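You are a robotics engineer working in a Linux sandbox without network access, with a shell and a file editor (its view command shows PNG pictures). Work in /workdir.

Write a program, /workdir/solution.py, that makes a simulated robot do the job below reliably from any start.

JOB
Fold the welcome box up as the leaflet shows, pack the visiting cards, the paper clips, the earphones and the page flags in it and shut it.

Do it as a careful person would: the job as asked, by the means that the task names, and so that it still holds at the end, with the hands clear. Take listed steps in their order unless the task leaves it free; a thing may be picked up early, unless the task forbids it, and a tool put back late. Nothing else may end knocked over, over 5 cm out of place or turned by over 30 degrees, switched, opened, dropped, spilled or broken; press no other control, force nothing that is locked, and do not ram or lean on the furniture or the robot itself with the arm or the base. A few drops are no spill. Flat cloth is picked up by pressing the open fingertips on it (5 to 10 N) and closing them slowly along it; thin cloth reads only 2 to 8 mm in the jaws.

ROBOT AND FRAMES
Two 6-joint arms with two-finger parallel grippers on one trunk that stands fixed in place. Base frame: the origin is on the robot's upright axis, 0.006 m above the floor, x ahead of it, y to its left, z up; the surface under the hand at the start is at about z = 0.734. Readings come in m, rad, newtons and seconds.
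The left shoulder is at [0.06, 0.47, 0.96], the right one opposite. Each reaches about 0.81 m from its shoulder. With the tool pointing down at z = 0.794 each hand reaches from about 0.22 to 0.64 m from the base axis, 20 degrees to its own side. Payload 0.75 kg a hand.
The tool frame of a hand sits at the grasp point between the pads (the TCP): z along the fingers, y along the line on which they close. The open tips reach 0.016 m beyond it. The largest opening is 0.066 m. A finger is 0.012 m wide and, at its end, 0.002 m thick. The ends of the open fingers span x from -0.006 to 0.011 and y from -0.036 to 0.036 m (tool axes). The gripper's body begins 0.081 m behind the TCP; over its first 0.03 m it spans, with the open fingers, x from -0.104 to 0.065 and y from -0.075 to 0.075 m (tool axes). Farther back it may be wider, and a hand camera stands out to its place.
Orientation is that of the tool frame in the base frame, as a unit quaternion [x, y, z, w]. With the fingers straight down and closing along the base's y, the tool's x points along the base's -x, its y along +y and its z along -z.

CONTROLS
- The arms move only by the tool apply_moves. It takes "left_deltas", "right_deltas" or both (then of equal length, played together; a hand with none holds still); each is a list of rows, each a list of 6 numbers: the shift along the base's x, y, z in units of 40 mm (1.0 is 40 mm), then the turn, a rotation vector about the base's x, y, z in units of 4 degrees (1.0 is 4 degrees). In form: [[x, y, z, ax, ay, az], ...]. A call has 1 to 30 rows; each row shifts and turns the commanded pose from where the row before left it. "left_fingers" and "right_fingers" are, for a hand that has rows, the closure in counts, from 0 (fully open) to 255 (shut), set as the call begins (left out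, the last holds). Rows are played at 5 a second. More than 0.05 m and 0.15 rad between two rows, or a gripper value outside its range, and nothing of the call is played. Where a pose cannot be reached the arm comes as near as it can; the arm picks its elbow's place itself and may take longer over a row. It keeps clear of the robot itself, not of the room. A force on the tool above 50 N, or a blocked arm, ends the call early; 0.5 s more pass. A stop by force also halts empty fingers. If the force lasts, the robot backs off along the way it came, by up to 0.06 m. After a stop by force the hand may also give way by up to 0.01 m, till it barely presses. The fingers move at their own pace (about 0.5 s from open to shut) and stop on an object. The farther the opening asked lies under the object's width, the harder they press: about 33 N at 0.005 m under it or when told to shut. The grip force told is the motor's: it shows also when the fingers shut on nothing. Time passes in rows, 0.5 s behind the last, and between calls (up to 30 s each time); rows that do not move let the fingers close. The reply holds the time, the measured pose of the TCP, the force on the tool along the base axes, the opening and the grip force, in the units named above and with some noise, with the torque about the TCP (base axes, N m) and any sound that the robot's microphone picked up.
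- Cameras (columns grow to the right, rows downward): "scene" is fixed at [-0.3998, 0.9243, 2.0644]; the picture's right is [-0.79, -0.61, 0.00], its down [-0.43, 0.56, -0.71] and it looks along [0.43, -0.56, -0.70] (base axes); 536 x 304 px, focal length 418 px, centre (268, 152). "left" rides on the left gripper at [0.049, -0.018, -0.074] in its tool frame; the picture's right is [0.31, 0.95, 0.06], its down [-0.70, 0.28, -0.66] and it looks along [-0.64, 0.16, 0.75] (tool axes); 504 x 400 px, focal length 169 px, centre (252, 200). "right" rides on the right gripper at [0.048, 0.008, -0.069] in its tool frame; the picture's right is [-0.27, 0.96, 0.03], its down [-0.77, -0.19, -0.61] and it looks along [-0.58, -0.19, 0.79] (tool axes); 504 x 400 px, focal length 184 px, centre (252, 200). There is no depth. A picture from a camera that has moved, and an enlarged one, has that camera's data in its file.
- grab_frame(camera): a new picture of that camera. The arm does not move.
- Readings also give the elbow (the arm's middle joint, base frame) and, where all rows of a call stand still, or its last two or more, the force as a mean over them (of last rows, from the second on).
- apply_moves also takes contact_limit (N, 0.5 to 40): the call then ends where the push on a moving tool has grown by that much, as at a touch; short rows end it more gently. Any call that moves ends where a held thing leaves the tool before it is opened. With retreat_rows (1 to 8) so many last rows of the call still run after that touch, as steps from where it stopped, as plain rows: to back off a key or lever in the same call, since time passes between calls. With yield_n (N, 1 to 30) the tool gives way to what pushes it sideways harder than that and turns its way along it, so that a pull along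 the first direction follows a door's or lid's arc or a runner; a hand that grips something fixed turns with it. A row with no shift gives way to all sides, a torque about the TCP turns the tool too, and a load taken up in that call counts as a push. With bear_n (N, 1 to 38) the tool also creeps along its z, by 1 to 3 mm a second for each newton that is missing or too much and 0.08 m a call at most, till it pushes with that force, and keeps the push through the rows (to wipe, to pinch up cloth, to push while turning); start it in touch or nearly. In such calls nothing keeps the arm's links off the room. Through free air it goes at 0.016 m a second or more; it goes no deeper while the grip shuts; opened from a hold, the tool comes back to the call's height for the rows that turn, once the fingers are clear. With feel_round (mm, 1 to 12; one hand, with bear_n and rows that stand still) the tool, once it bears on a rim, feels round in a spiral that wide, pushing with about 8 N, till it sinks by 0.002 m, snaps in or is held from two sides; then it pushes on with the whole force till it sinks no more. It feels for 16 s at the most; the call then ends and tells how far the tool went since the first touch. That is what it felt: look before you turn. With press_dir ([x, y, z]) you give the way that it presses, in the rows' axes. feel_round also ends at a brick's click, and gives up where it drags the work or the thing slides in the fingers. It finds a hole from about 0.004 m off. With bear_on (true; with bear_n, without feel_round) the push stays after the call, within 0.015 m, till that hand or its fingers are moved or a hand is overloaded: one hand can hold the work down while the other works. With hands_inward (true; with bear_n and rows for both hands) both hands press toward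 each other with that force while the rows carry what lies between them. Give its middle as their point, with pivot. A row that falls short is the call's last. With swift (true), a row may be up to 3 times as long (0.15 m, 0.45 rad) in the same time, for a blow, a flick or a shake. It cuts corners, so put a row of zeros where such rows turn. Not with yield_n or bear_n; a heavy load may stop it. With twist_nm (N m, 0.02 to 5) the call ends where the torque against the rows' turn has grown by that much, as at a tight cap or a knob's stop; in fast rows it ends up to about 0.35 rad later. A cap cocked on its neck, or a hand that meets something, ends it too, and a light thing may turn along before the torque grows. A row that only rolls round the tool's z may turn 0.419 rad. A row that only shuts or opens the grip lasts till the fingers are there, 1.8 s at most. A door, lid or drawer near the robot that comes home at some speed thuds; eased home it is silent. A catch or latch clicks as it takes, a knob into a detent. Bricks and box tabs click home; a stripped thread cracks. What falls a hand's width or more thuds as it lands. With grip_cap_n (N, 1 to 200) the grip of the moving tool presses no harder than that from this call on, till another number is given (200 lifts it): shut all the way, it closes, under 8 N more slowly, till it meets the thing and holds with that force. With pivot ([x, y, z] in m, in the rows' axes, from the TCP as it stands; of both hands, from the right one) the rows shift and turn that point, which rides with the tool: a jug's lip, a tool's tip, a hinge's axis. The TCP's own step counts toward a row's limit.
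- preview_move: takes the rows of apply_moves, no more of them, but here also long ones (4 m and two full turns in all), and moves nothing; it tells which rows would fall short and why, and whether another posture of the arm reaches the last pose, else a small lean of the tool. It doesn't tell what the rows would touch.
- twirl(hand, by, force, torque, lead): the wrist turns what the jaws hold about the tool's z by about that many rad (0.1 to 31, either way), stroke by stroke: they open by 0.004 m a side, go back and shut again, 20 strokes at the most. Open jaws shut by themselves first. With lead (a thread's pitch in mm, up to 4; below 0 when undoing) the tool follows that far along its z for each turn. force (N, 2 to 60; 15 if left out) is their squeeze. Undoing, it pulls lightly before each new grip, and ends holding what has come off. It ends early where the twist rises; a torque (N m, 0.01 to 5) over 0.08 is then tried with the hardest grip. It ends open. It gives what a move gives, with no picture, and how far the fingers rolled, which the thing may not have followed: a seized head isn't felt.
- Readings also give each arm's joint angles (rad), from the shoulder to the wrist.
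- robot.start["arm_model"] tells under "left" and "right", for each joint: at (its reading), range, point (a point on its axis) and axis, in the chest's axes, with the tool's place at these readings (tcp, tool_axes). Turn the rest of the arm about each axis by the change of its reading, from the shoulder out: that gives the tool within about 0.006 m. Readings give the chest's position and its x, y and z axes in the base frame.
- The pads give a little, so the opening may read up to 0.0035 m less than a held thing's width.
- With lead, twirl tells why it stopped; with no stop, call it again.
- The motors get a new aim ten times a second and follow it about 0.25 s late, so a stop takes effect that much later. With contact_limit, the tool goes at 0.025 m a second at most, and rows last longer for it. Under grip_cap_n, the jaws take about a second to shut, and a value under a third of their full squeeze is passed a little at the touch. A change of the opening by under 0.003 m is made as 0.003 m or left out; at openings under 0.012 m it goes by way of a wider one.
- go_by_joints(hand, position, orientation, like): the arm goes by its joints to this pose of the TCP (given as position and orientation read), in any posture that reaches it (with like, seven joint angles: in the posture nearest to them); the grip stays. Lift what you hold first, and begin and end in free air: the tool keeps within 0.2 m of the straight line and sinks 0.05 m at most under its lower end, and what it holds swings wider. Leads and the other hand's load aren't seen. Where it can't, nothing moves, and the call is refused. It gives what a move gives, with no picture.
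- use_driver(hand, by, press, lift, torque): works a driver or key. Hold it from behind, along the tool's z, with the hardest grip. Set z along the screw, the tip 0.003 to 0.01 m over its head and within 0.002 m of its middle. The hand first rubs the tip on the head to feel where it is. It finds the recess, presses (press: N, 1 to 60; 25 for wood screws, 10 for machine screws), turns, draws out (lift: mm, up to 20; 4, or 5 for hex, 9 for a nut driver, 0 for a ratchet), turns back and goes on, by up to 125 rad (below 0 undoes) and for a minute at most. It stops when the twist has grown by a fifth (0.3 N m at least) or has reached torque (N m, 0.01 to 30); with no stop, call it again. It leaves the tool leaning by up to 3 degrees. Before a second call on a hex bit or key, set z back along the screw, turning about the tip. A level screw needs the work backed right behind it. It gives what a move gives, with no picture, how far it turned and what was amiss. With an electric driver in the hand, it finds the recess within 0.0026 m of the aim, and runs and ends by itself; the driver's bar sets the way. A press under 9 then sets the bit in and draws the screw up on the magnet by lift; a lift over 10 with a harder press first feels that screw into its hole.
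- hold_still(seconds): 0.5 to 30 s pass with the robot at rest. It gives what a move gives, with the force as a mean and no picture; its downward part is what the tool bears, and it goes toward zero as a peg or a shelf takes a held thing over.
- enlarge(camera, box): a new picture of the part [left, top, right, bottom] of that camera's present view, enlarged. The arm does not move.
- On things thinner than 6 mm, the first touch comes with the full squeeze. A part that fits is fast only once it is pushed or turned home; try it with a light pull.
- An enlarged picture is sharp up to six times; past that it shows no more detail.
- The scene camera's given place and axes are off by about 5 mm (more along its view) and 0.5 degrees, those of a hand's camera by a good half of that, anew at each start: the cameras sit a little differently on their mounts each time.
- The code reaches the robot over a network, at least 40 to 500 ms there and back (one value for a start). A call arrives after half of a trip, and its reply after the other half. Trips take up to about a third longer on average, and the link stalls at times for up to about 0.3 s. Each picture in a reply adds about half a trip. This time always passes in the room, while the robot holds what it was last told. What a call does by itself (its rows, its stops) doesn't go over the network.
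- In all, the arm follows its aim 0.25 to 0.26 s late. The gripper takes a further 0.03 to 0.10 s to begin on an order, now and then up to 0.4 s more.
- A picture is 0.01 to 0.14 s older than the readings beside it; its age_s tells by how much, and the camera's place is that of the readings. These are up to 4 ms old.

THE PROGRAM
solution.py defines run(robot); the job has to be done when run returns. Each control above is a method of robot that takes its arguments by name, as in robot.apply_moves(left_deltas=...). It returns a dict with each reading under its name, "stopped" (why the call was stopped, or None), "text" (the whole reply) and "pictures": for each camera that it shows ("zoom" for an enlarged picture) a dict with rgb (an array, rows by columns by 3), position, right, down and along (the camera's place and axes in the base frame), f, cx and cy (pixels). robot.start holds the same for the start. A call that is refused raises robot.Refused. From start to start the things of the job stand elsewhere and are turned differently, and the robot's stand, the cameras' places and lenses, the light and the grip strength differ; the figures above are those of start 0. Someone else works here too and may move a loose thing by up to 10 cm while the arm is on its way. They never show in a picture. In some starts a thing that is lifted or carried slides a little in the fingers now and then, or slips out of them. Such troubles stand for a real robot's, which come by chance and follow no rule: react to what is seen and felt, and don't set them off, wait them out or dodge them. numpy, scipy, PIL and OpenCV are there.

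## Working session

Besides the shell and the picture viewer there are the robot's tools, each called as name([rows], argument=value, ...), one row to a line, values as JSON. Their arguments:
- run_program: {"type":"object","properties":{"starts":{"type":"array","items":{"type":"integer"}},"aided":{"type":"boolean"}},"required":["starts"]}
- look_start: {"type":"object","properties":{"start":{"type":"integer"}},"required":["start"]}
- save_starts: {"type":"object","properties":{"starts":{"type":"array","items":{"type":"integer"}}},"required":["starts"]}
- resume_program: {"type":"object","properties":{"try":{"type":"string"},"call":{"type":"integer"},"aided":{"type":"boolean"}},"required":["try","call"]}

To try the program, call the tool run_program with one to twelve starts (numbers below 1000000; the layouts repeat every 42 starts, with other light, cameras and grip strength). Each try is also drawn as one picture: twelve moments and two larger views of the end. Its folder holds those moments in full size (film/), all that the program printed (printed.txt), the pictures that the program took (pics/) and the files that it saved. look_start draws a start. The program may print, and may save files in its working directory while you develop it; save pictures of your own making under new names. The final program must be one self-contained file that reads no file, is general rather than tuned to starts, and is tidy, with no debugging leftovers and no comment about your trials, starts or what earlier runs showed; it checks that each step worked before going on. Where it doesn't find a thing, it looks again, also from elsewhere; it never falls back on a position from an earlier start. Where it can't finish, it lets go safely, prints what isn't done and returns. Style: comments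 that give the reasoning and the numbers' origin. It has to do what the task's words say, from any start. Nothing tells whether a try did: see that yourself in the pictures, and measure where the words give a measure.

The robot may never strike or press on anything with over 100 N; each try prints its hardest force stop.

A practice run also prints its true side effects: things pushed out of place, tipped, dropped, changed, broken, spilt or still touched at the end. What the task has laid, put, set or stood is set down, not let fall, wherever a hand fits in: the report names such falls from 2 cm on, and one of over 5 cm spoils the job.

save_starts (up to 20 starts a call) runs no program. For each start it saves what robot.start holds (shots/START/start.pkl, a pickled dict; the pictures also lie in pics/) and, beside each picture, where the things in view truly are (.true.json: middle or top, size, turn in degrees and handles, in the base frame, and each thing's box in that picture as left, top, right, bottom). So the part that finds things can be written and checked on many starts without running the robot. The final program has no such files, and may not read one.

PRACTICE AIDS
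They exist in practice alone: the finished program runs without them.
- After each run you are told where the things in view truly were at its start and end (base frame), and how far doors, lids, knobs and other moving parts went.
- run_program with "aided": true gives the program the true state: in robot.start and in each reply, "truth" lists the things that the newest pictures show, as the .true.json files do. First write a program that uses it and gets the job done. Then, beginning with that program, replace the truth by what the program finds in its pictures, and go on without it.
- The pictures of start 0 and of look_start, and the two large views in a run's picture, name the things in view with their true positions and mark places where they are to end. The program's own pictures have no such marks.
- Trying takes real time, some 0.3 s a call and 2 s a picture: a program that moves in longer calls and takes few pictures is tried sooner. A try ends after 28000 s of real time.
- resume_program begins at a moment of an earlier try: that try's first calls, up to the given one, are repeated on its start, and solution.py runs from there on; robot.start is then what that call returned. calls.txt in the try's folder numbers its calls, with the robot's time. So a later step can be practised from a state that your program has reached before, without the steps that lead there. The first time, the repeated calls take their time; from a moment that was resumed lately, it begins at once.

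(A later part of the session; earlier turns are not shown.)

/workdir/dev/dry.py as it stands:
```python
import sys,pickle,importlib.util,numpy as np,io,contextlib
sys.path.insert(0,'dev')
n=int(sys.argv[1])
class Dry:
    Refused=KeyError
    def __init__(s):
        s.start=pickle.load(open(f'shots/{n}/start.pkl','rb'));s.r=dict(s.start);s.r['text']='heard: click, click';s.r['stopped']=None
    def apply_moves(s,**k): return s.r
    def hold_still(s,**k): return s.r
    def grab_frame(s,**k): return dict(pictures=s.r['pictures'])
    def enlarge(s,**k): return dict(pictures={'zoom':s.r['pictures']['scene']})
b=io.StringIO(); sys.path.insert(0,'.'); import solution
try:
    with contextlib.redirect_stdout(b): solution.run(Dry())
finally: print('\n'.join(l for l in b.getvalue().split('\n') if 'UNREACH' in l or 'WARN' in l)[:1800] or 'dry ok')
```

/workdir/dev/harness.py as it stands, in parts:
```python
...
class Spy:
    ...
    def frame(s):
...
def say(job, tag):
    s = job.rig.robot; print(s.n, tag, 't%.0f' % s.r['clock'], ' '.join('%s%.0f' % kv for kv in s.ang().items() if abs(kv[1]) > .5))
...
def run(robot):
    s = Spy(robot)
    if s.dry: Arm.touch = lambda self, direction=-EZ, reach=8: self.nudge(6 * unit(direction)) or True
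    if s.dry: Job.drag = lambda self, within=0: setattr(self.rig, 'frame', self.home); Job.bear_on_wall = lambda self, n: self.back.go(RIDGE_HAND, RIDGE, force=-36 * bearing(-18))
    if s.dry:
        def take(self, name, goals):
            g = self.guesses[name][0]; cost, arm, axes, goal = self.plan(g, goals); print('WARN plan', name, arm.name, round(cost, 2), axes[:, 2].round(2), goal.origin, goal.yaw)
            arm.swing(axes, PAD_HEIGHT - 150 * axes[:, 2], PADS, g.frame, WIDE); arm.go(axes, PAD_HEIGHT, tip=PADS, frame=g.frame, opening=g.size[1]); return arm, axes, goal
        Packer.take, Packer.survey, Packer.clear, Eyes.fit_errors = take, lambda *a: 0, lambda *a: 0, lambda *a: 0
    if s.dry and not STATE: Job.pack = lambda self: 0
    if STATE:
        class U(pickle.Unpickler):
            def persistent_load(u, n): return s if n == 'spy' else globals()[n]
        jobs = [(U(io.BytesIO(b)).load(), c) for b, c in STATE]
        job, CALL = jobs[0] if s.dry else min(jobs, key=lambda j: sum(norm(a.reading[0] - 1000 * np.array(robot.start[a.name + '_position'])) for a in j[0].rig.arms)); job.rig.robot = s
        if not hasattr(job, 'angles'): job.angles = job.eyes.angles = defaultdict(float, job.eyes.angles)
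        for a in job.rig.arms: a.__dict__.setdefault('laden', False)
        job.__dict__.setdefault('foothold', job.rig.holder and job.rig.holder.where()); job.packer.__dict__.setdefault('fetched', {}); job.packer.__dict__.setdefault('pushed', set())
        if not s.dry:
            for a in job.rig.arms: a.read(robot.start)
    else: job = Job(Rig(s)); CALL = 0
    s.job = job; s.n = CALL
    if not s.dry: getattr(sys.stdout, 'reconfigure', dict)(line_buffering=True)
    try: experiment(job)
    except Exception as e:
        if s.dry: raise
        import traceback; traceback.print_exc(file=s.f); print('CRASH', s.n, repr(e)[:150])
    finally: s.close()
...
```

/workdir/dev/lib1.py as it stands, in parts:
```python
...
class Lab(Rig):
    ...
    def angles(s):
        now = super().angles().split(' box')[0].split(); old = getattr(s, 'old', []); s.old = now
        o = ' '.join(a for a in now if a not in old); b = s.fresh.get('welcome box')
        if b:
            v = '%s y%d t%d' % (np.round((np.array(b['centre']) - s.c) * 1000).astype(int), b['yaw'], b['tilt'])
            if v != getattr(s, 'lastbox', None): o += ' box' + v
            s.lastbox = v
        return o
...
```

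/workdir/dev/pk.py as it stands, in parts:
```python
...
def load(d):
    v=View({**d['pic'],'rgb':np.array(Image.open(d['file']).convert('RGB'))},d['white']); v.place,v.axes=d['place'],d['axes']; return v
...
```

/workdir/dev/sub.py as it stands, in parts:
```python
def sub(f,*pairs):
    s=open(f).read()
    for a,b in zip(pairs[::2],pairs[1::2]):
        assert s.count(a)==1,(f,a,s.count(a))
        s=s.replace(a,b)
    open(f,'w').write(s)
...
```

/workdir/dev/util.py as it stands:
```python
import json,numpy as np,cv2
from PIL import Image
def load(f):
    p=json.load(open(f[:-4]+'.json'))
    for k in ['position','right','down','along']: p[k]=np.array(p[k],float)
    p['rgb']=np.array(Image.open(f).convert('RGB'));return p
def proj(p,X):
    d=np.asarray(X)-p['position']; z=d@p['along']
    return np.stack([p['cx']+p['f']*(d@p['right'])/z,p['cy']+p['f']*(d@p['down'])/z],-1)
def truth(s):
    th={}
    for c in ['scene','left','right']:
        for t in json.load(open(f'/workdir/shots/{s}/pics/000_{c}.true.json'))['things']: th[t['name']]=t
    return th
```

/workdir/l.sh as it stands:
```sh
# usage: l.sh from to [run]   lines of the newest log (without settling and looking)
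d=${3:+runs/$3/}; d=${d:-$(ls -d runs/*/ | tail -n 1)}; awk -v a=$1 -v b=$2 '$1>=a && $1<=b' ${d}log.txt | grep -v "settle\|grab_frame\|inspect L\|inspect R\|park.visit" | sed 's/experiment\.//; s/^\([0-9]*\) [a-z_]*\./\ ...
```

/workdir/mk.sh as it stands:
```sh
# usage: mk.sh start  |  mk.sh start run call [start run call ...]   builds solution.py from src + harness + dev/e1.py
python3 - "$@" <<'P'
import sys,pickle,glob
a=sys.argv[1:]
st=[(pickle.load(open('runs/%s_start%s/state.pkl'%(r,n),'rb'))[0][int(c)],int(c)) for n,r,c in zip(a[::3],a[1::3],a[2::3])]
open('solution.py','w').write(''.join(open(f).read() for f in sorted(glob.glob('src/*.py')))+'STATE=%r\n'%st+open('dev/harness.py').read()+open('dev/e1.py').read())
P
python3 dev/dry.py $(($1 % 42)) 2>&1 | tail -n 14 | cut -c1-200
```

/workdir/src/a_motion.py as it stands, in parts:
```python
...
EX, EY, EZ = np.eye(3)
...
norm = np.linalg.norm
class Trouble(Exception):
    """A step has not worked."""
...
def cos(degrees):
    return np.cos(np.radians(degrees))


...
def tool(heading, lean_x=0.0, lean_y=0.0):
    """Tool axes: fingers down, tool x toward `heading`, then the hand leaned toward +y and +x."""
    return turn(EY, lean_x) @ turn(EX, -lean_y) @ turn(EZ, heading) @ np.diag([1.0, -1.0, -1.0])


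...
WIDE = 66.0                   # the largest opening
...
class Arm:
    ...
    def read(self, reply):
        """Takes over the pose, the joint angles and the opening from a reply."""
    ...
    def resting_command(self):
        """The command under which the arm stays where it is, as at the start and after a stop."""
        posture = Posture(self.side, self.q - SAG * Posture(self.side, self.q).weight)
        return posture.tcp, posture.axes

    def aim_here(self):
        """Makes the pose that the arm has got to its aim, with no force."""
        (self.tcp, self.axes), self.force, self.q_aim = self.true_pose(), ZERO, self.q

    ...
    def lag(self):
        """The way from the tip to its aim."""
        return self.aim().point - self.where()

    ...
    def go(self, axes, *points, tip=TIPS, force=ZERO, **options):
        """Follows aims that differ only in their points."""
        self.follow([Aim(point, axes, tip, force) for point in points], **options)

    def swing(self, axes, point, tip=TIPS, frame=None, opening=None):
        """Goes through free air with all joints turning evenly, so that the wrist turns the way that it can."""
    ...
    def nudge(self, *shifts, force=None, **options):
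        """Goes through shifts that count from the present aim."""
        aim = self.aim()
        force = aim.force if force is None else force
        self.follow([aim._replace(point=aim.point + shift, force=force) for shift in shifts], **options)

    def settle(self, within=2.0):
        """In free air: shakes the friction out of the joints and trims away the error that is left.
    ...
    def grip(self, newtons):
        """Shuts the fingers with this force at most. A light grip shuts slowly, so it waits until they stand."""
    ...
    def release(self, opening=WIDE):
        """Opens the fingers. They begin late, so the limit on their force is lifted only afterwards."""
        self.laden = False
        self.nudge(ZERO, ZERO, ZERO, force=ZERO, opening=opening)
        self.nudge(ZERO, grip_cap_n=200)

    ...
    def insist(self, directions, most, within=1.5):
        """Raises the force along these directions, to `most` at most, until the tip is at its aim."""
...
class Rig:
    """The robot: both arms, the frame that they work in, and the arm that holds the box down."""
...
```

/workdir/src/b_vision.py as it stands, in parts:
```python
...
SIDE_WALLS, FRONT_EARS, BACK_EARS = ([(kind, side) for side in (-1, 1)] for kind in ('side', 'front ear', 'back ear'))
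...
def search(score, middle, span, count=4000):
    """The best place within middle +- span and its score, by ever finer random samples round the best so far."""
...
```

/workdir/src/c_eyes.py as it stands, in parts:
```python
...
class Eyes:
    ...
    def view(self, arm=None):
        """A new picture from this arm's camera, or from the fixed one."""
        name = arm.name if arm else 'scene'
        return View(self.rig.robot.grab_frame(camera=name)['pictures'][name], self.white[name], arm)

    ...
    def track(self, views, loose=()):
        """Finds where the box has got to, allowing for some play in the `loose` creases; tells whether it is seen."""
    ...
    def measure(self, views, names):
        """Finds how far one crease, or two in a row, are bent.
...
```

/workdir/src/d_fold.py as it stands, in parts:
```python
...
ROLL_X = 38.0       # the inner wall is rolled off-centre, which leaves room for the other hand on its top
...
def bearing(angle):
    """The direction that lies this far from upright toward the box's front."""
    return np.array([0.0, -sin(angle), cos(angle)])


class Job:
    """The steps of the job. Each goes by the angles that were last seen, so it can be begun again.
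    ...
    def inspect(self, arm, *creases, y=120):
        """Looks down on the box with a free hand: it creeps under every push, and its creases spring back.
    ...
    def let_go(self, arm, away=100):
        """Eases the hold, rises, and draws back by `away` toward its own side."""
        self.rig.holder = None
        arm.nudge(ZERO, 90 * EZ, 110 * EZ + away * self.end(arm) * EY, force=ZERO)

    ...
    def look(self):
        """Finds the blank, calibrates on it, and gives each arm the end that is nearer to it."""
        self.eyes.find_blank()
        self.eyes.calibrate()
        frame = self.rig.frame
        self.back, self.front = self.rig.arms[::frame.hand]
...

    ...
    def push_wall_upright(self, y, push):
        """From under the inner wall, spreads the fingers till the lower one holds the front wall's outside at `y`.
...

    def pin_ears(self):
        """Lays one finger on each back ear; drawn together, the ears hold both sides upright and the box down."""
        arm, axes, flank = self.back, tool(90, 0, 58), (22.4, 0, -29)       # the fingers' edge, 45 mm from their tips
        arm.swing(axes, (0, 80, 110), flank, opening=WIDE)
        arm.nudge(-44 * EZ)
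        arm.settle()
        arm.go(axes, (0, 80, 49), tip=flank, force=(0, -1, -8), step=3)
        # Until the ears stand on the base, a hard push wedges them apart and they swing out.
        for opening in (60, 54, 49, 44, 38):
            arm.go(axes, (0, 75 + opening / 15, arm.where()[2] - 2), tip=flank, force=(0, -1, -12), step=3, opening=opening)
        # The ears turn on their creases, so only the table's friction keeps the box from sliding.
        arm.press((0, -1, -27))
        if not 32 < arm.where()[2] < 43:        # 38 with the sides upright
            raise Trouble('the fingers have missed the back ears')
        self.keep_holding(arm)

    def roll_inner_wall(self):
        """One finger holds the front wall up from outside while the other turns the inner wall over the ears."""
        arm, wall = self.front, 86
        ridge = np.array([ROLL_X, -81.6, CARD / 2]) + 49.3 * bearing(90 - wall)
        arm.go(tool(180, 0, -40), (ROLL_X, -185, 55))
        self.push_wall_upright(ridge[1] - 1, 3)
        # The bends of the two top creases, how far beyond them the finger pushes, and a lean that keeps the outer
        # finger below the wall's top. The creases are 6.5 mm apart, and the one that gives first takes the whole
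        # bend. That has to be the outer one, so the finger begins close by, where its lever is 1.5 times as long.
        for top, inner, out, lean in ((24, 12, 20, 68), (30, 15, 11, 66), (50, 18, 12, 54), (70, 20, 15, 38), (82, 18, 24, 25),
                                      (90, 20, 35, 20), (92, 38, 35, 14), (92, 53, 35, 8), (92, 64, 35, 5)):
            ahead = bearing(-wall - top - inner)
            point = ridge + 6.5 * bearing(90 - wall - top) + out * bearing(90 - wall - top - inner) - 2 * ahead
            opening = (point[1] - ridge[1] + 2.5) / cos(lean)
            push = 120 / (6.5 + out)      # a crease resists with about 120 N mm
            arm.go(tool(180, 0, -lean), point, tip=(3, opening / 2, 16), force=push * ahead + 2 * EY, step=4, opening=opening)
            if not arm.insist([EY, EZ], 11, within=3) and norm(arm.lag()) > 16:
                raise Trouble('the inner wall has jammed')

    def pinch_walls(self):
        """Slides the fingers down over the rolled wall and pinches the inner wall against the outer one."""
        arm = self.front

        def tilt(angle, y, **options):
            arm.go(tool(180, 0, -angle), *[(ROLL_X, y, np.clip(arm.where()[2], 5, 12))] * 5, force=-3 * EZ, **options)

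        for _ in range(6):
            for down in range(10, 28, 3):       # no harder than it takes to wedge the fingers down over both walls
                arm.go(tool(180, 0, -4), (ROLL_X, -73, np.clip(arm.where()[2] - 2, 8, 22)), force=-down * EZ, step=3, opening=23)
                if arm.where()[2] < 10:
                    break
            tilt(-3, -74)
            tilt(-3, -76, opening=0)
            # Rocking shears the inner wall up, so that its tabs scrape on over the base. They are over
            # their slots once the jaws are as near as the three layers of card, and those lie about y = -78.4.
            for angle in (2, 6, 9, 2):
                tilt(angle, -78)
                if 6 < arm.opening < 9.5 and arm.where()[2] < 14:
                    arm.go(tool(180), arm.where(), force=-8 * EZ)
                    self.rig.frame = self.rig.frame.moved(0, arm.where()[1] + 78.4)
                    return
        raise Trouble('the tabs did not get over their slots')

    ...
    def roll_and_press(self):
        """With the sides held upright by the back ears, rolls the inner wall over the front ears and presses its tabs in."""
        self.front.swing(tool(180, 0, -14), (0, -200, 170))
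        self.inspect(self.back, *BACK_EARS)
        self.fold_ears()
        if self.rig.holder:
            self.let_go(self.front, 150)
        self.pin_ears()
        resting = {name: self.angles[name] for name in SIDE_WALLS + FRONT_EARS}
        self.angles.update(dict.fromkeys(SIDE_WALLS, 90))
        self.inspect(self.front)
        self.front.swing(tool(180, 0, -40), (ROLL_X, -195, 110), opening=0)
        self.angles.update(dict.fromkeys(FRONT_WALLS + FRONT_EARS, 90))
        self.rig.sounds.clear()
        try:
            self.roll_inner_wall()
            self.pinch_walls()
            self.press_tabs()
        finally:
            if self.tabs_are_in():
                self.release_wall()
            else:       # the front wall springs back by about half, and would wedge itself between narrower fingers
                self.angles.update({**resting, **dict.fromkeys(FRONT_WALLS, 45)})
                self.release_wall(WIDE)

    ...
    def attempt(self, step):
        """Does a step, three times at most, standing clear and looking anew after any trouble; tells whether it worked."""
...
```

```bash
cd /workdir && cat > dev/rebuild.py <<'EOF'
# usage: rebuild.py RUN START CALL PIC PIC  -> state.pkl of an unaided run, just before pin_ears
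exec(open('dev/env.py').read())
run,start,call=sys.argv[1:4]; d='runs/%s_start%s/'%(run,start)
def pic(f):
    p=json.load(open(f[:-3]+'json')); p['rgb']=np.array(Image.open(f).convert('RGB')); return p
F=sorted(glob.glob(d+'pics/*.png'),key=lambda f:int(f.split('/')[-1].split('_')[0]))
class Spy:
    start=pickle.load(open('shots/%s/start.pkl'%start,'rb')); q=F[3:]
    def grab_frame(s,camera):
        f=s.q.pop(0); assert camera in f; return dict(pictures={camera:pic(f)})
s=Spy(); job=Job(Rig(s)); job.eyes.visit=lambda *a:0; job.look(); del job.eyes.visit
print(job.rig.frame.origin,job.rig.frame.yaw)
job.rig.frame=job.home
job.angles.update({**dict.fromkeys(SIDE_WALLS,73),**dict.fromkeys(FRONT_EARS+BACK_EARS,86),'front wall':52,'wall top':23,'inner wall':5})
s.q=[glob.glob(d+'pics/%s_*.png'%n)[0] for n in sys.argv[4:]]
V=[job.eyes.view(job.back) for _ in sys.argv[4:]]
print(job.eyes.track(V,BACK_EARS),job.rig.frame.origin,job.rig.frame.yaw)
for n in SIDE_WALLS+BACK_EARS: job.eyes.measure(V,[n])
print(dict(job.angles))
class P(pickle.Pickler):
    def persistent_id(p,o): return 'spy' if type(o) is Spy else o.__name__ if isinstance(o,type) and globals().get(o.__name__) is o else None
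b=io.BytesIO(); P(b).dump(job); pickle.dump(({int(call):b.getvalue()},[]),open(d+'state.pkl','wb'))
EOF
python3 dev/rebuild.py 101 108 333 311 313 && cat > dev/e1.py <<'EOF'
def experiment(job):
    for a in job.rig.arms:
        a.aim_here(); a.sent = a.resting_command(); a.settle()
    job.attempt(job.lock_front_wall)
    say(job,'end')
EOF
cp dev/e1.py dev/e_lock.py; sh mk.sh 108 101 333
```

```text
[338.  -80.9 731. ] -4.143081833358756
True [401.5  -2.  731. ] 3.73081834097998
{('side', -1): np.float64(74.0), ('side', 1): np.float64(72.0), ('front ear', -1): 86, ('front ear', 1): 86, ('back ear', -1): np.float64(86.0), ('back ear', 1): np.float64(86.0), 'front wall': 52, 'wall top': 23, 'inner wall': 5}
dry ok
Traceback (most recent call last):
  File "/workdir/dev/dry.py", line 14, in <module>
    with contextlib.redirect_stdout(b): solution.run(Dry())
                                                     ~~~^^
  File "/workdir/dev/dry.py", line 7, in __init__
    s.start=pickle.load(open(f'shots/{n}/start.pkl','rb'));s.r=dict(s.start);s.r['text']='heard: click, click';s.r['stopped']=None
                        ~~~~^^^^^^^^^^^^^^^^^^^^^^^^^^^^^
FileNotFoundError: [Errno 2] No such file or directory: 'shots/24/start.pkl'
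```

resume_program(try="101_start108", call=333, aided=true)

```text
start 108: the program ran to its end; ended at 914 s after 90 calls; force stops 0; side effects: none; picture: runs/103_start108/film.png
truly, at the start (base frame, m): welcome box middle [0.34, -0.078, 0.732], turned -4.0 degrees; visiting cards middle [0.569, 0.331, 0.741], turned -62.0 degrees; welcome box inside top [0.341, -0.076, 0.733], turned -4.0 degrees; paper clips middle [0.362, -0.44, 0.739], turned -129.0 degrees; earphones middle [0.649, 0.151, 0.741], turned 5.0 degrees; page flags middle [0.475, -0.369, 0.74], turned -25.0 degrees; welcome box right front ear middle [0.444, -0.193, 0.732], turned to -0.0 degrees (shut 90.0, open 0.0); welcome box inner wall middle [0.33, -0.239, 0.732], turned to 0.0 degrees (shut 90.0, open 0.0); welcome box wall top middle [0.332, -0.212, 0.732], turned to -0.0 degrees (shut 90.0, open 0.0); welcome box front wall middle [0.333, -0.184, 0.732], turned to -0.0 degrees (shut 90.0, open 0.0); welcome box back wall middle [0.347, 0.028, 0.732], turned to -0.0 degrees (shut 90.0, open 0.0); welcome box lid middle [0.354, 0.129, 0.732], turned to 0.0 degrees (shut 90.0, open 0.0); welcome box left back ear middle [0.237, 0.035, 0.732], turned to 0.0 degrees (shut 90.0, open 0.0); welcome box right back ear middle [0.458, 0.02, 0.732], turned to 0.0 degrees (shut 90.0, open 0.0); welcome box left lid wing middle [0.254, 0.138, 0.732], turned to 0.0 degrees (shut 90.0, open 0.0); welcome box right lid wing middle [0.455, 0.125, 0.732], turned to 0.0 degrees (shut 90.0, open 0.0)
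truly, at the end (base frame, m): welcome box middle [0.407, 0.033, 0.732], turned 10.0 degrees; visiting cards middle [0.569, 0.331, 0.741], turned -62.0 degrees; welcome box inside top [0.406, 0.035, 0.733], turned 10.0 degrees; earphones middle [0.649, 0.151, 0.741], turned 5.0 degrees; page flags middle [0.475, -0.369, 0.74], turned -25.0 degrees; welcome box wall top middle [0.421, -0.044, 0.78], turned to 93.6 degrees (shut 90.0, open 0.0); welcome box right front ear middle [0.477, -0.034, 0.756], turned to 89.6 degrees (shut 90.0, open 0.0); welcome box inner wall middle [0.42, -0.041, 0.756], turned to 85.5 degrees (shut 90.0, open 0.0); welcome box front wall middle [0.422, -0.048, 0.756], turned to 89.4 degrees (shut 90.0, open 0.0); welcome box right side middle [0.492, 0.049, 0.756], turned to 89.8 degrees (shut 90.0, open 0.0); welcome box left front ear middle [0.365, -0.055, 0.756], turned to 89.6 degrees (shut 90.0, open 0.0); welcome box left side middle [0.322, 0.017, 0.756], turned to 89.8 degrees (shut 90.0, open 0.0); welcome box right back ear middle [0.451, 0.122, 0.756], turned to 86.5 degrees (shut 90.0, open 0.0); fuse module middle [0.44, 0.46, 0.748], turned -116.0 degrees; welcome box left back ear middle [0.334, 0.1, 0.756], turned to 87.9 degrees (shut 90.0, open 0.0); welcome box lid flap middle [0.352, 0.332, 0.732], turned to 0.0 degrees (shut 90.0, open 0.0)
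truly, parts that move: welcome box right front ear turns from 90 (shut) to 0 (open) degrees: -0 at the start, -4.1 to 144.5 on the way, 89.6 at the end; welcome box inner wall turns from 90 (shut) to 0 (open) degrees: 0 at the start, 0 to 116.9 on the way, 85.5 at the end; welcome box wall top turns from 90 (shut) to 0 (open) degrees: -0 at the start, -0 to 99 on the way, 93.6 at the end; welcome box front wall turns from 90 (shut) to 0 (open) degrees: -0 at the start, -0 to 94.3 on the way, 89.4 at the end; welcome box back wall turns from 90 (shut) to 0 (open) degrees: -0 at the start, -1.3 to 0.4 on the way, 0 at the end; welcome box lid turns from 90 (shut) to 0 (open) degrees: 0 at the start, -0.4 to 0 on the way, -0.4 at the end; welcome box left back ear turns from 90 (shut) to 0 (open) degrees: 0 at the start, 0 to 147.3 on the way, 87.9 at the end; welcome box right back ear turns from 90 (shut) to 0 (open) degrees: 0 at the start, 0 to 145.1 on the way, 86.5 at the end
423 end t914 LS90 RS90 LF90 RF90 LB88 RB86 FW89 WT94 IW86
```

```bash
cd /workdir && sh l.sh 333 425 103_start108
```

```text
341 roll_and_press R 0,-202,171.3 e0,-2,1 F-6,-4,1 
345 TRACK True err -1,-4,-0.2 at 404,27,9 t764
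345 MEASURE LB=88/88
345 MEASURE RB=86/87
346 pin_ears L 2,80,110.9 e2,0,1 F-1,1,-2 w65.5 box2,3,0 
347 pin_ears L 1,82,67.0 e1,2,1 F3,-3,-2 
350 pin_ears L 3,81,49.1 e3,1,0 f0,-1,-8 F3,-3,-11 LS79 RS78 LB91 RB89 box4,3,0 
351 pin_ears L 2,78,47.1 e2,-1,-0 f0,-1,-12 F2,-2,-14 w58.5 LS82 RS81 LB93 RB91 
352 pin_ears L 2,79,45.1 e2,0,0 f0,-1,-12 F3,-4,-14 w52.9 LS85 RS84 RB92 
353 pin_ears L 2,78,42.8 e2,0,-0 f0,-1,-12 F2,-3,-16 w47.0 LS87 RS87 box3,3,0 
354 pin_ears L 2,78,40.7 e2,0,-0 f0,-1,-12 F1,-3,-15 w42.2 LS90 RS89 LF88 RF87 LB94 
355 pin_ears L 1,77,38.6 e1,-1,-0 f0,-1,-12 F1,-3,-15 w38.1 LS92 RS91 LF89 RF88 LB95 RB93 
356 press L 1,78,38.1 e0,1,-0 f0,-1,-27 F2,-1,-32 RS92 RF89 LB94 RB92 
360 TRACK True err -1,-2,-0.1 at 405,29,9 t790
361 roll_and_press R 37,-196,111.3 e-1,-1,1 F-7,-2,3 w0.0 box1,2,0 
362 roll_inner_wall R 38,-187,56.4 e0,-2,1 F4,2,-2 
363 push_wall_upright R 34,-138,60.4 e-4,4,0 f0,2,0 F6,2,-3 w15.9 
364 push_wall_upright R 33,-127,68.1 e-5,3,1 f0,2,0 F0,-1,-2 w32.9 
365 push_wall_upright R 33,-110,73.6 e-5,5,2 f0,2,0 F5,1,-3 w50.0 
366 push_wall_upright R 35,-93,77.8 e-3,2,2 f0,2,0 F6,2,-4 w50.0 FW57 
367 push_wall_upright R 36,-86,39.3 e-2,0,0 f0,3,0 F6,5,-2 LF90 RF90 FW86 
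368 roll_inner_wall R 30,-69,71.0 e-8,5,-4 f0,6,-2 F1,3,-3 w36.3 LB96 FW90 box2,2,0 
369 insist R 32,-72,72.7 e-6,2,-2 f0,3,-1 F0,2,-2 LB95 FW87 
370 roll_inner_wall R 31,-71,60.8 e-7,5,-5 f0,7,-4 F-8,3,6 w27.4 FW90 
371 insist R 29,-71,60.4 e-9,5,-6 f0,5,-3 F-2,3,4 
372 insist R 30,-71,64.6 e-8,5,-1 f0,2,-1 F-2,0,4 LB96 box2,2,1 
373 insist R 35,-78,65.4 e-3,-2,-1 f0,0,0 F-4,-1,5 RB93 FW82 
374 roll_inner_wall R 36,-69,61.1 e-2,2,-1 f0,5,-6 F-2,2,2 w27.4 FW86 WT57 box2,2,0 
375 roll_inner_wall R 35,-63,55.3 e-3,1,-1 f0,2,-6 F-1,1,1 w30.7 FW90 WT69 IW8 box1,2,0 
376 roll_inner_wall R 37,-58,51.9 e-1,-4,0 f0,2,-4 F9,9,-8 w36.6 LB97 RB94 FW89 WT74 IW15 box2,3,1 
377 insist R 37,-58,51.2 e-1,-3,-0 f0,4,-6 F7,10,-8 WT75 IW17 
378 insist R 37,-58,51.1 e-1,-3,-0 f0,6,-7 F7,12,-9 WT76 
379 insist R 37,-57,51.1 e-1,-3,-0 f0,8,-8 F6,12,-9 RB95 
380 roll_inner_wall R 37,-45,49.4 e-1,-1,6 f0,1,-3 F8,8,-8 w45.9 RB97 FW88 WT78 IW18 box4,4,2 
381 insist R 37,-45,43.8 e-1,-1,0 f0,3,-5 F7,7,-6 WT85 IW20 
382 roll_inner_wall R 37,-48,37.3 e-1,2,5 f0,0,-2 F5,6,-6 w40.3 WT97 
383 insist R 37,-48,35.8 e-1,1,4 f0,1,-5 F7,6,-9 WT98 IW22 
384 insist R 37,-49,32.7 e-1,0,1 f0,2,-8 F3,5,-10 IW29 
385 roll_inner_wall R 37,-51,31.4 e-1,4,6 f0,0,-2 F8,5,-6 w33.3 RB96 IW32 box3,5,2 
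386 insist R 37,-52,30.6 e-1,3,6 f0,0,-5 F0,-1,-9 IW34 
387 insist R 36,-53,27.3 e-2,2,2 f0,0,-8 F3,3,-9 IW42 
388 roll_inner_wall R 36,-56,24.9 e-2,5,4 f0,-1,-1 F7,5,-4 w27.8 IW47 box3,4,2 
389 insist R 36,-56,24.9 e-2,5,4 f0,-2,-3 F3,1,-5 
390 insist R 36,-57,24.0 e-2,4,3 f0,-3,-5 F1,-2,-6 RB95 IW49 
391 insist R 36,-61,21.1 e-2,-1,0 f0,-3,-6 F3,0,-6 FW89 IW60 tab-56.1,4.4 box3,4,1 
392 pinch_walls R 35,-72,16.6 e-3,1,-3 f0,0,-10 F5,2,-8 w23.3 LB96 RB94 IW61 tab-57.2,3.9 
393 pinch_walls R 34,-70,11.8 e-4,3,-3 f0,0,-13 F3,2,-11 w23.7 WT97 tab-57.2,4.0 
394 pinch_walls R 34,-70,10.1 e-4,3,0 f0,0,-16 F-4,-4,-16 w24.1 
395 pinch_walls R 34,-69,8.8 e-4,4,1 f0,0,-19 F5,3,-20 w24.4 
395 UNREACH pinch_walls.tilt right [ 38. -74. 9.] [0.85, 1.19, 0.59, -0.03, 1.38, 0.7]
396 tilt R 34,-70,9.5 e-4,4,1 f0,0,-3 F9,5,-2 IW62 tab-57.3,3.9 
397 tilt R 35,-77,9.6 e-3,-1,0 f0,0,-3 F-6,-7,1 w8.5 FW90 WT69 IW111 tab-75.6,3.2 
398 tilt R 35,-76,9.9 e-3,2,0 f0,0,-3 F-10,-9,1 WT63 IW117 tab-75.5,3.8 
399 pinch_walls R 35,-76,9.7 e0,0,-0 f0,0,-8 F3,4,-9 WT65 IW115 tab-75.6,3.6 
400 let_go L -1,73,148.8 e0,0,0 F0,-1,5 LS91 RS91 LB88 RB86 WT66 IW114 tab-75.6,3.5 box3,2,1 
401 get_on_wall L -77,30,100.1 e-1,0,0 F1,-5,-2 w0.0 
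402 get_on_wall L -65,-77,75.3 e1,-1,1 F1,-8,-2 
403 get_on_wall L -65,-79,69.7 e1,-3,4 F0,0,-3 
407 get_on_wall L -66,-75,53.2 e0,1,5 F3,-10,-8 WT67 IW113 BW-1 tab-75.6,3.4 box3,2,1 tilt1 
408 press L -66,-76,53.1 e0,-1,-0 f0,-5,-17 F-2,0,-18 WT68 IW112 tab-75.6,3.3 
409 work_tabs_in 
410 work_tabs_in R 35,-79,9.4 e0,-1,-0 f0,0,-8 F8,6,-9 w8.5 WT72 IW108 tab-75.5,2.9 
411 press R 34,-80,9.6 e0,0,0 F-10,-9,5 WT73 IW107 tab-75.6,2.8 
412 work_tabs_in R 36,-78,12.9 e1,1,3 F-7,-5,3 w14.4 LS89 RS89 FW89 WT85 IW94 tab-74.4,1.6 box3,2,1 click click
413 press L -66,-76,50.3 e0,-1,-1 f0,-9,-35 F-4,-2,-30 LS90 RS90 WT93 IW86 box3,1,1 tilt1 
414 work_tabs_in FW90 WT95 IW85 box2,0,1 tilt1 
415 get_off_wall L -67,-74,73.0 e-1,2,-1 F0,-2,4 FW89 WT94 IW86 box2,2,1 
416 get_off_wall L -74,31,101.1 e2,1,1 F-2,7,3 
417 release_wall R 36,-78,14.7 e1,1,5 F3,2,2 w35.5 
418 release_wall R 36,-78,111.1 e1,1,2 F-1,0,3 
423 TRACK True err -1,-3,-0.3 at 406,30,10 t914
```

```bash
cd /workdir && cat > dev/t37.py <<'EOF'
# pairs picture numbers with call numbers
import sys,glob
d='runs/%s/'%sys.argv[1]
F=sorted(glob.glob(d+'pics/*.png'),key=lambda f:int(f.split('/')[-1].split('_')[0]))[3:]
C=[l.split()[:2] for l in open(d+'calls.txt') if 'grab_frame' in l]
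print(' '.join('%s:%s@%s'%(c[0],f.split('/')[-1][:5],c[1][:-2]) for c,f in zip(C,F) if int(sys.argv[2])<int(c[0])<int(sys.argv[3])))
EOF
python3 dev/t37.py 098_start117 220 520; echo; python3 dev/t37.py 101_start108 220 340; echo; python3 dev/t37.py 088_start39 250 480; sh l.sh 431 520 099_start89 | grep -v UNREACH | sed -n 1,70p
```

```text
221:259_l@503 223:261_l@506 232:271_l@527 234:273_l@529 247:287_l@559 249:289_l@562 258:299_l@582 260:301_l@585 273:315_l@630 275:317_l@633 291:335_l@682 293:337_l@685 302:347_l@723 304:349_l@726 313:359_l@761 315:361_l@763 323:369_r@788 325:371_r@791 335:382_r@831 337:384_r@834 347:395_r@871 349:397_r@873 362:411_r@898 364:413_r@901 379:428_r@930 381:431_r@933 396:446_r@979 398:449_r@982 401:452_l@991 403:454_l@994 415:466_r@1018 417:468_r@1021 490:545_r@1213 492:547_r@1215 501:556_l@1239 503:558_l@1242 514:570_l@1284 516:572_l@1287

227:270_r@560 229:272_r@562 243:287_r@585 245:289_r@587 261:306_r@632 263:308_r@635 266:311_l@644 268:313_l@646 280:326_r@667 282:328_r@669 326:374_r@736 328:376_r@738 331:379_l@744 333:381_l@746

251:292_l@499 253:295_l@501 263:306_l@538 265:308_l@540 275:319_l@574 277:321_l@576 286:331_r@600 288:333_r@602 297:343_r@638 299:345_r@640 311:358_r@676 313:360_r@679 327:374_r@701 329:376_r@703 345:394_r@746 347:396_r@749 350:399_l@757 352:401_l@759 364:413_r@780 366:415_r@782 461:514_r@941 463:516_r@943 466:519_l@950 468:521_l@952
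432 roll_inner_wall R 38,-187,54.5 e0,-2,-0 F-6,-2,4 LS92 RS90 LF89 RF88 LB96 RB91 FW53 WT3 IW22 box-5,-1,0 
433 push_wall_upright R 35,-138,60.1 e-3,4,0 f0,2,0 F5,2,-2 w15.9 
434 push_wall_upright R 34,-126,67.8 e-4,4,1 f0,2,0 F-1,-2,-2 w32.9 
435 push_wall_upright R 35,-112,72.7 e-3,3,1 f0,2,0 F4,2,-4 w50.0 FW62 
436 push_wall_upright R 38,-94,77.0 e0,1,1 f0,2,0 F4,4,-3 w50.0 RF89 FW76 
437 push_wall_upright R 36,-84,40.2 e-2,2,1 f0,3,0 F5,6,-2 LF90 RF90 FW90 WT6 IW27 
438 roll_inner_wall R 34,-68,74.4 e-4,6,-0 f0,6,-2 F-2,1,-4 w36.2 RS91 LB97 RB92 WT7 IW28 box-4,0,0 
439 insist R 33,-69,74.0 e-5,5,-1 f0,3,-1 F0,-1,-3 WT6 
440 insist R 37,-75,73.1 e-1,-1,-2 f0,0,-0 F2,0,-3 RS90 FW87 WT5 IW26 
441 roll_inner_wall R 36,-74,65.6 e-2,2,-0 f0,7,-4 F-1,4,2 w27.3 RS91 FW90 WT8 IW28 
442 roll_inner_wall R 36,-69,63.5 e-2,0,1 f0,5,-6 F3,6,-3 w30.5 RS90 RF91 LB98 RB93 FW91 WT15 IW40 
443 roll_inner_wall R 40,-61,61.5 e2,-1,3 f0,3,-5 F1,5,-3 w33.5 RS91 WT25 IW45 
444 insist R 40,-61,61.4 e2,0,3 f0,4,-7 F-2,3,-3 WT26 
445 insist R 40,-60,61.6 e2,1,3 f0,6,-9 F1,6,-4 
446 roll_inner_wall R 39,-50,54.8 e1,2,1 f0,2,-4 F5,6,-6 w40.8 FW90 WT42 IW48 box-4,1,0 
447 roll_inner_wall R 39,-43,44.3 e1,2,1 f0,1,-3 F4,5,-3 w45.9 RF90 WT59 
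448 roll_inner_wall R 39,-45,36.9 e1,4,5 f0,0,-2 F5,5,-7 w37.8 WT65 IW55 tab-32.7,28.5 
449 insist R 37,-46,32.7 e-1,3,1 f0,0,-5 F3,1,-4 WT67 IW60 tab-35.7,23.4 
450 insist R 37,-46,32.4 e-1,3,0 f0,-2,-4 F-3,-3,-3 WT68 tab-36.0,23.0 
451 insist R 37,-46,32.3 e-1,3,0 f0,-4,-3 F0,-4,-3 tab-36.2,22.7 
452 roll_inner_wall R 37,-50,27.6 e-1,5,3 f0,0,-2 F7,4,-5 w33.5 WT70 IW66 tab-41.2,16.9 box-4,0,0 
453 insist R 36,-51,26.9 e-2,4,2 f0,-2,-3 F5,2,-5 WT71 IW67 tab-42.2,15.9 
454 insist R 36,-51,26.0 e-2,4,1 f0,-3,-3 F1,-2,-4 IW68 tab-43.2,15.0 
455 insist R 36,-54,24.2 e-2,1,-1 f0,-5,-2 F1,-3,-2 LB97 RB92 WT72 IW73 tab-46.6,12.3 
456 roll_inner_wall R 36,-57,21.6 e-2,3,1 f0,-1,-1 F7,4,-3 w27.3 IW81 tab-52.7,8.7 
457 insist R 36,-57,21.6 e-2,3,1 f0,-2,-1 F5,4,-3 FW89 IW80 tab-52.4,8.9 
458 insist R 36,-58,21.8 e-2,2,1 f0,-3,-0 F6,3,-2 IW81 tab-53.2,8.5 
459 pinch_walls R 32,-73,8.9 e-6,0,-11 f0,0,-10 F5,4,-4 w23.8 WT73 IW92 tab-62.3,4.8 
460 tilt R 34,-72,5.2 e-4,2,-4 f0,0,-3 F4,3,-2 WT72 IW93 tab-62.8,4.8 
461 tilt R 36,-75,5.1 e-2,1,-0 f0,0,-3 F-4,-5,-8 w8.4 LB99 RB95 FW90 WT68 IW112 tab-75.6,3.3 box-3,3,1 
462 tilt R 36,-75,4.9 e-2,3,-0 f0,0,-3 F-9,-12,2 RB94 box-3,2,1 
463 pinch_walls R 35,-76,4.9 e-1,-1,0 f0,0,-8 F5,6,-10 box-4,2,1 
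464 let_go L 0,73,150.7 e1,-1,2 F0,0,4 LB87 RB86 box-4,-1,1 
465 get_on_wall L -77,30,101.5 e-1,0,1 F-3,7,2 w0.0 
466 get_on_wall L -66,-75,75.3 e0,1,1 F3,-8,-2 
467 get_on_wall L -65,-76,67.2 e1,0,1 F-1,2,-3 
471 get_on_wall L -66,-77,53.0 e0,-1,5 F1,-4,-7 WT69 IW111 tab-75.5,3.3 
472 press L -66,-76,52.4 e0,1,-1 f0,-5,-17 F-4,1,-17 tab-75.6,3.2 box-4,-1,1 
473 work_tabs_in WT70 IW110 tab-75.7,3.1 
474 work_tabs_in R 35,-79,3.6 e-1,-1,-1 f0,0,-8 F5,6,-9 w8.4 WT80 IW100 tab-75.6,2.0 click click
475 press R 35,-79,3.3 e0,0,-0 F-6,-6,6 
476 work_tabs_in R 34,-79,3.6 e-1,-1,0 F3,2,-1 w14.6 WT81 IW98 
477 press L -66,-76,49.4 e0,1,-2 f0,-9,-35 F-2,-3,-32 WT95 IW85 
478 work_tabs_in box-4,-2,1 
479 get_off_wall L -67,-78,75.5 e-1,-2,2 F0,0,4 box-5,-2,1 
480 get_off_wall L -74,30,101.6 e2,0,2 F-3,6,2 
481 release_wall R 34,-79,3.6 e-1,0,0 F2,1,-0 w35.4 
482 release_wall R 36,-78,102.0 e1,1,-2 F0,-1,4 
487 TRACK True err 5,0,0.2 at 410,3,2 t1074
```

```bash
cd /workdir && cp -r src src_old101 && cat dev/sub.py && python3 - <<'EOF'
import glob,re
o=[]
for d in sorted(glob.glob('runs/08[35]_*/log.txt')+glob.glob('runs/100_*/log.txt')+glob.glob('runs/07[78]_*/log.txt')):
    last=None
    for l in open(d):
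        m=re.search(r'TRACK True.* at (\S+)',l)
        if m: last=m[1]
        if 'pin_ears' in l: o.append(last); break
print(' '.join(o))
EOF
python3 - <<'EOF'
exec(open('dev/sub.py').read())
f='src/d_fold.py'; s=open(f).read()
a=s.index("        arm.go(tool(180, 0, -40), (ROLL_X, -185, 55))\n"); b=s.index("    def pinch_walls")
s=s[:a]+'''
        def bend(top, inner, lean, out=35):
            """Bends the two top creases from `out` beyond them; the lean keeps the outer finger below the wall's top."""
            ahead, push = bearing(-wall - top - inner), 120 / (6.5 + out)       # a crease resists with about 120 N mm
            point = ridge + 6.5 * bearing(90 - wall - top) + out * bearing(90 - wall - top - inner) - 2 * ahead
            opening = (point[1] - ridge[1] + 2.5) / cos(lean)
            arm.go(tool(180, 0, -lean), point, tip=(3, opening / 2, 16), force=push * ahead + 2 * EY, step=4, opening=opening)

        arm.go(tool(180, 0, -40), (ROLL_X, -185, 55))
        self.push_wall_upright(ridge[1] - 1, 3)
        # The creases are 6.5 mm apart, and the one that gives first takes the whole bend. That has to be
        # the outer one, so the finger breaks it in from close by, where its lever is 1.5 times as long.
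        for station in ((24, 12, 68, 20), (30, 15, 66, 11), (50, 18, 54, 12), (76, 24, 36, 13)):
            bend(*station)
        # Under load the finger does not slide outward but drags the box along, so it begins anew farther back.
        for station in ((50, 14, 45), (60, 15, 38), (77, 15, 26), (90, 20, 20), (92, 38, 14), (92, 53, 8), (92, 64, 5)):
            bend(*station)
            if not arm.insist([EY, EZ], 11, within=3) and norm(arm.lag()) > 16:
                raise Trouble('the inner wall has jammed')

'''+s[b:]
s=s.replace('''    def pin_ears(self):''','''    def fetch_tray(self):
        """Slides the open tray back to the work place by its near side wall: 40 mm off, the front hand cannot reach into it."""
        arm, axes, spot = self.back, tool(90, -14, 10), np.array([-93.0, 0.0, 25.0])        # the wall leans out by 14 degrees
        if norm(self.rig.frame.origin - self.home.origin) > 20 or abs(self.rig.frame.yaw) > 7:
            arm.swing(axes, spot + 90 * EZ, opening=WIDE)
            arm.go(axes, spot, spot, step=15)
            arm.grip(20)
            self.rig.frame = self.home
            arm.go(axes, spot, spot, step=5)
            arm.release()
            arm.nudge(90 * EZ)
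            self.inspect(arm, *BACK_EARS)

    def pin_ears(self):''')
s=s.replace('''            self.let_go(self.front, 150)
        self.pin_ears()''','''            self.let_go(self.front, 150)
        self.fetch_tray()
        self.pin_ears()''')
open(f,'w').write(s)
EOF
sed -i "s/pickle.dump(({int(call):b.getvalue()},\[\]),open(d+'state.pkl','wb'))/import os; S=pickle.load(open(d+'state.pkl','rb'))[0] if os.path.exists(d+'state.pkl') else {}; pickle.dump(({**S,int(call):b.getvalue()},[]),open(d+'state.pkl','wb'))/" dev/rebuild.py
sed -i 's/dry.py $(($1 % 42))/dry.py 16/' mk.sh
python3 dev/rebuild.py 101 108 268 311 313; python3 dev/rebuild.py 098 117 403 452 454; sh mk.sh 108 101 268 108 101 333 117 098 403 122 100 320
```

```text
def sub(f,*pairs):
    s=open(f).read()
    for a,b in zip(pairs[::2],pairs[1::2]):
        assert s.count(a)==1,(f,a,s.count(a))
        s=s.replace(a,b)
    open(f,'w').write(s)
def between(f,a,b,new):
    s=open(f).read();i=s.index(a);j=s.index(b,i+1) if b else len(s)
    open(f,'w').write(s[:i]+new+s[j:])
def doc(f,*pairs):
    for head,text in zip(pairs[::2],pairs[1::2]):
        ind=' '*(len(head)-len(head.lstrip())+4)
        sub(f,'\n'+head+'\n','\n'+head+'\n'+ind+'"""'+text+'"""\n')
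407,4,1 406,-1,1 405,1,1 402,0,5 406,1,2 401,2,2 405,6,-2 402,-3,1 407,-2,1 403,1,1 403,-5,1 402,-3,2 405,-0,2 400,-1,3 397,-0,-6 407,0,0 405,3,1 403,-3,0 404,1,0 404,-1,-1 402,-0,1 398,1,6 406,-2,2 407,-2,1 406,-3,2 402,-3,3 409,0,1 406,-1,1 405,2,2 409,2,1 405,-3,0 407,-1,0 398,-2,3 400,1,5 402,1,1 405,-1,0 404,5,-1 405,-3,1 409,5,-1 402,3,6 400,6,6 401,5,5 402,-3,1 407,-3,1 403,-1,1 399,9,6 400,-2,2 404,3,1
[338.  -80.9 731. ] -4.143081833358756
True [401.5  -2.  731. ] 3.73081834097998
{('side', -1): np.float64(74.0), ('side', 1): np.float64(72.0), ('front ear', -1): 86, ('front ear', 1): 86, ('back ear', -1): np.float64(86.0), ('back ear', 1): np.float64(86.0), 'front wall': 52, 'wall top': 23, 'inner wall': 5}
[ 324.8 -109.5  738.8] 0.8846248117782185
True [403.9  -1.9 738.8] 0.6021644087172756
{('side', -1): np.float64(72.0), ('side', 1): np.float64(70.0), ('front ear', -1): 86, ('front ear', 1): 86, ('back ear', -1): np.float64(84.0), ('back ear', 1): np.float64(86.0), 'front wall': 52, 'wall top': 23, 'inner wall': 5}
dry ok
```

```bash
cd /workdir && python3 - <<'EOF'
exec(open('dev/sub.py').read())
sub('dev/rebuild.py',"class P(pickle","job.clock=[float(l.split()[1]) for l in open(d+'calls.txt') if l.split()[0]==call][0]\nclass P(pickle")
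sub('dev/harness.py',"key=lambda j: sum(norm(a.reading[0]","key=lambda j: -1 if abs(getattr(j[0], 'clock', -9) - robot.start['clock']) < 3 else sum(norm(a.reading[0]")
EOF
python3 dev/rebuild.py 101 108 268 311 313 >/dev/null; python3 dev/rebuild.py 101 108 333 379 381 | sed -n 2p; python3 dev/rebuild.py 098 117 403 452 454 > /dev/null; sh mk.sh 108 101 268 108 101 333 117 098 403 122 100 320
```

```text
True [403.6  27.1 731. ] 9.049349215488498
dry ok
```

resume_program(try="101_start108", call=333, aided=true)

```text
start 108: the program ran to its end; ended at 936 s after 95 calls; force stops 0; side effects: none; picture: runs/104_start108/film.png
truly, at the start (base frame, m): welcome box middle [0.34, -0.078, 0.732], turned -4.0 degrees; visiting cards middle [0.569, 0.331, 0.741], turned -62.0 degrees; welcome box inside top [0.341, -0.076, 0.733], turned -4.0 degrees; paper clips middle [0.362, -0.44, 0.739], turned -129.0 degrees; earphones middle [0.649, 0.151, 0.741], turned 5.0 degrees; page flags middle [0.475, -0.369, 0.74], turned -25.0 degrees; welcome box right front ear middle [0.444, -0.193, 0.732], turned to -0.0 degrees (shut 90.0, open 0.0); welcome box inner wall middle [0.33, -0.239, 0.732], turned to 0.0 degrees (shut 90.0, open 0.0); welcome box wall top middle [0.332, -0.212, 0.732], turned to -0.0 degrees (shut 90.0, open 0.0); welcome box front wall middle [0.333, -0.184, 0.732], turned to -0.0 degrees (shut 90.0, open 0.0); welcome box back wall middle [0.347, 0.028, 0.732], turned to -0.0 degrees (shut 90.0, open 0.0); welcome box lid middle [0.354, 0.129, 0.732], turned to 0.0 degrees (shut 90.0, open 0.0); welcome box left back ear middle [0.237, 0.035, 0.732], turned to 0.0 degrees (shut 90.0, open 0.0); welcome box right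 back ear middle [0.458, 0.02, 0.732], turned to 0.0 degrees (shut 90.0, open 0.0); welcome box left lid wing middle [0.254, 0.138, 0.732], turned to 0.0 degrees (shut 90.0, open 0.0); welcome box right lid wing middle [0.455, 0.125, 0.732], turned to 0.0 degrees (shut 90.0, open 0.0)
truly, at the end (base frame, m): welcome box middle [0.41, 0.003, 0.732], turned 1.0 degrees; visiting cards middle [0.569, 0.331, 0.741], turned -62.0 degrees; welcome box inside top [0.41, 0.005, 0.733], turned 1.0 degrees; earphones middle [0.649, 0.151, 0.741], turned 5.0 degrees; page flags middle [0.475, -0.369, 0.74], turned -25.0 degrees; welcome box wall top middle [0.412, -0.075, 0.78], turned to 95.0 degrees (shut 90.0, open 0.0); welcome box right front ear middle [0.469, -0.074, 0.756], turned to 89.6 degrees (shut 90.0, open 0.0); welcome box inner wall middle [0.411, -0.071, 0.756], turned to 84.2 degrees (shut 90.0, open 0.0); welcome box front wall middle [0.412, -0.078, 0.756], turned to 89.4 degrees (shut 90.0, open 0.0); welcome box right side middle [0.496, 0.005, 0.756], turned to 89.8 degrees (shut 90.0, open 0.0); welcome box left front ear middle [0.354, -0.076, 0.756], turned to 89.6 degrees (shut 90.0, open 0.0); welcome box left side middle [0.323, 0.001, 0.756], turned to 89.8 degrees (shut 90.0, open 0.0); welcome box right back ear middle [0.467, 0.085, 0.756], turned to 86.5 degrees (shut 90.0, open 0.0); welcome box left back ear middle [0.349, 0.081, 0.756], turned to 87.1 degrees (shut 90.0, open 0.0); fuse module middle [0.44, 0.46, 0.748], turned -116.0 degrees; welcome box back wall middle [0.407, 0.11, 0.732], turned to -0.0 degrees (shut 90.0, open 0.0)
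truly, parts that move: welcome box right front ear turns from 90 (shut) to 0 (open) degrees: -0 at the start, -0 to 89.8 on the way, 89.6 at the end; welcome box inner wall turns from 90 (shut) to 0 (open) degrees: 0 at the start, 0 to 112.2 on the way, 84.2 at the end; welcome box wall top turns from 90 (shut) to 0 (open) degrees: -0 at the start, -0 to 95 on the way, 95 at the end; welcome box front wall turns from 90 (shut) to 0 (open) degrees: -0 at the start, -0 to 90.4 on the way, 89.4 at the end; welcome box back wall turns from 90 (shut) to 0 (open) degrees: -0 at the start, -1.1 to 0.2 on the way, -0 at the end; welcome box lid turns from 90 (shut) to 0 (open) degrees: 0 at the start, -0.2 to 0 on the way, -0.2 at the end; welcome box left back ear turns from 90 (shut) to 0 (open) degrees: 0 at the start, 0 to 95.9 on the way, 87.1 at the end; welcome box right back ear turns from 90 (shut) to 0 (open) degrees: 0 at the start, 0 to 93.2 on the way, 86.5 at the end
428 end t935 LS90 RS90 LF90 RF90 LB87 RB86 FW89 WT95 IW84
```

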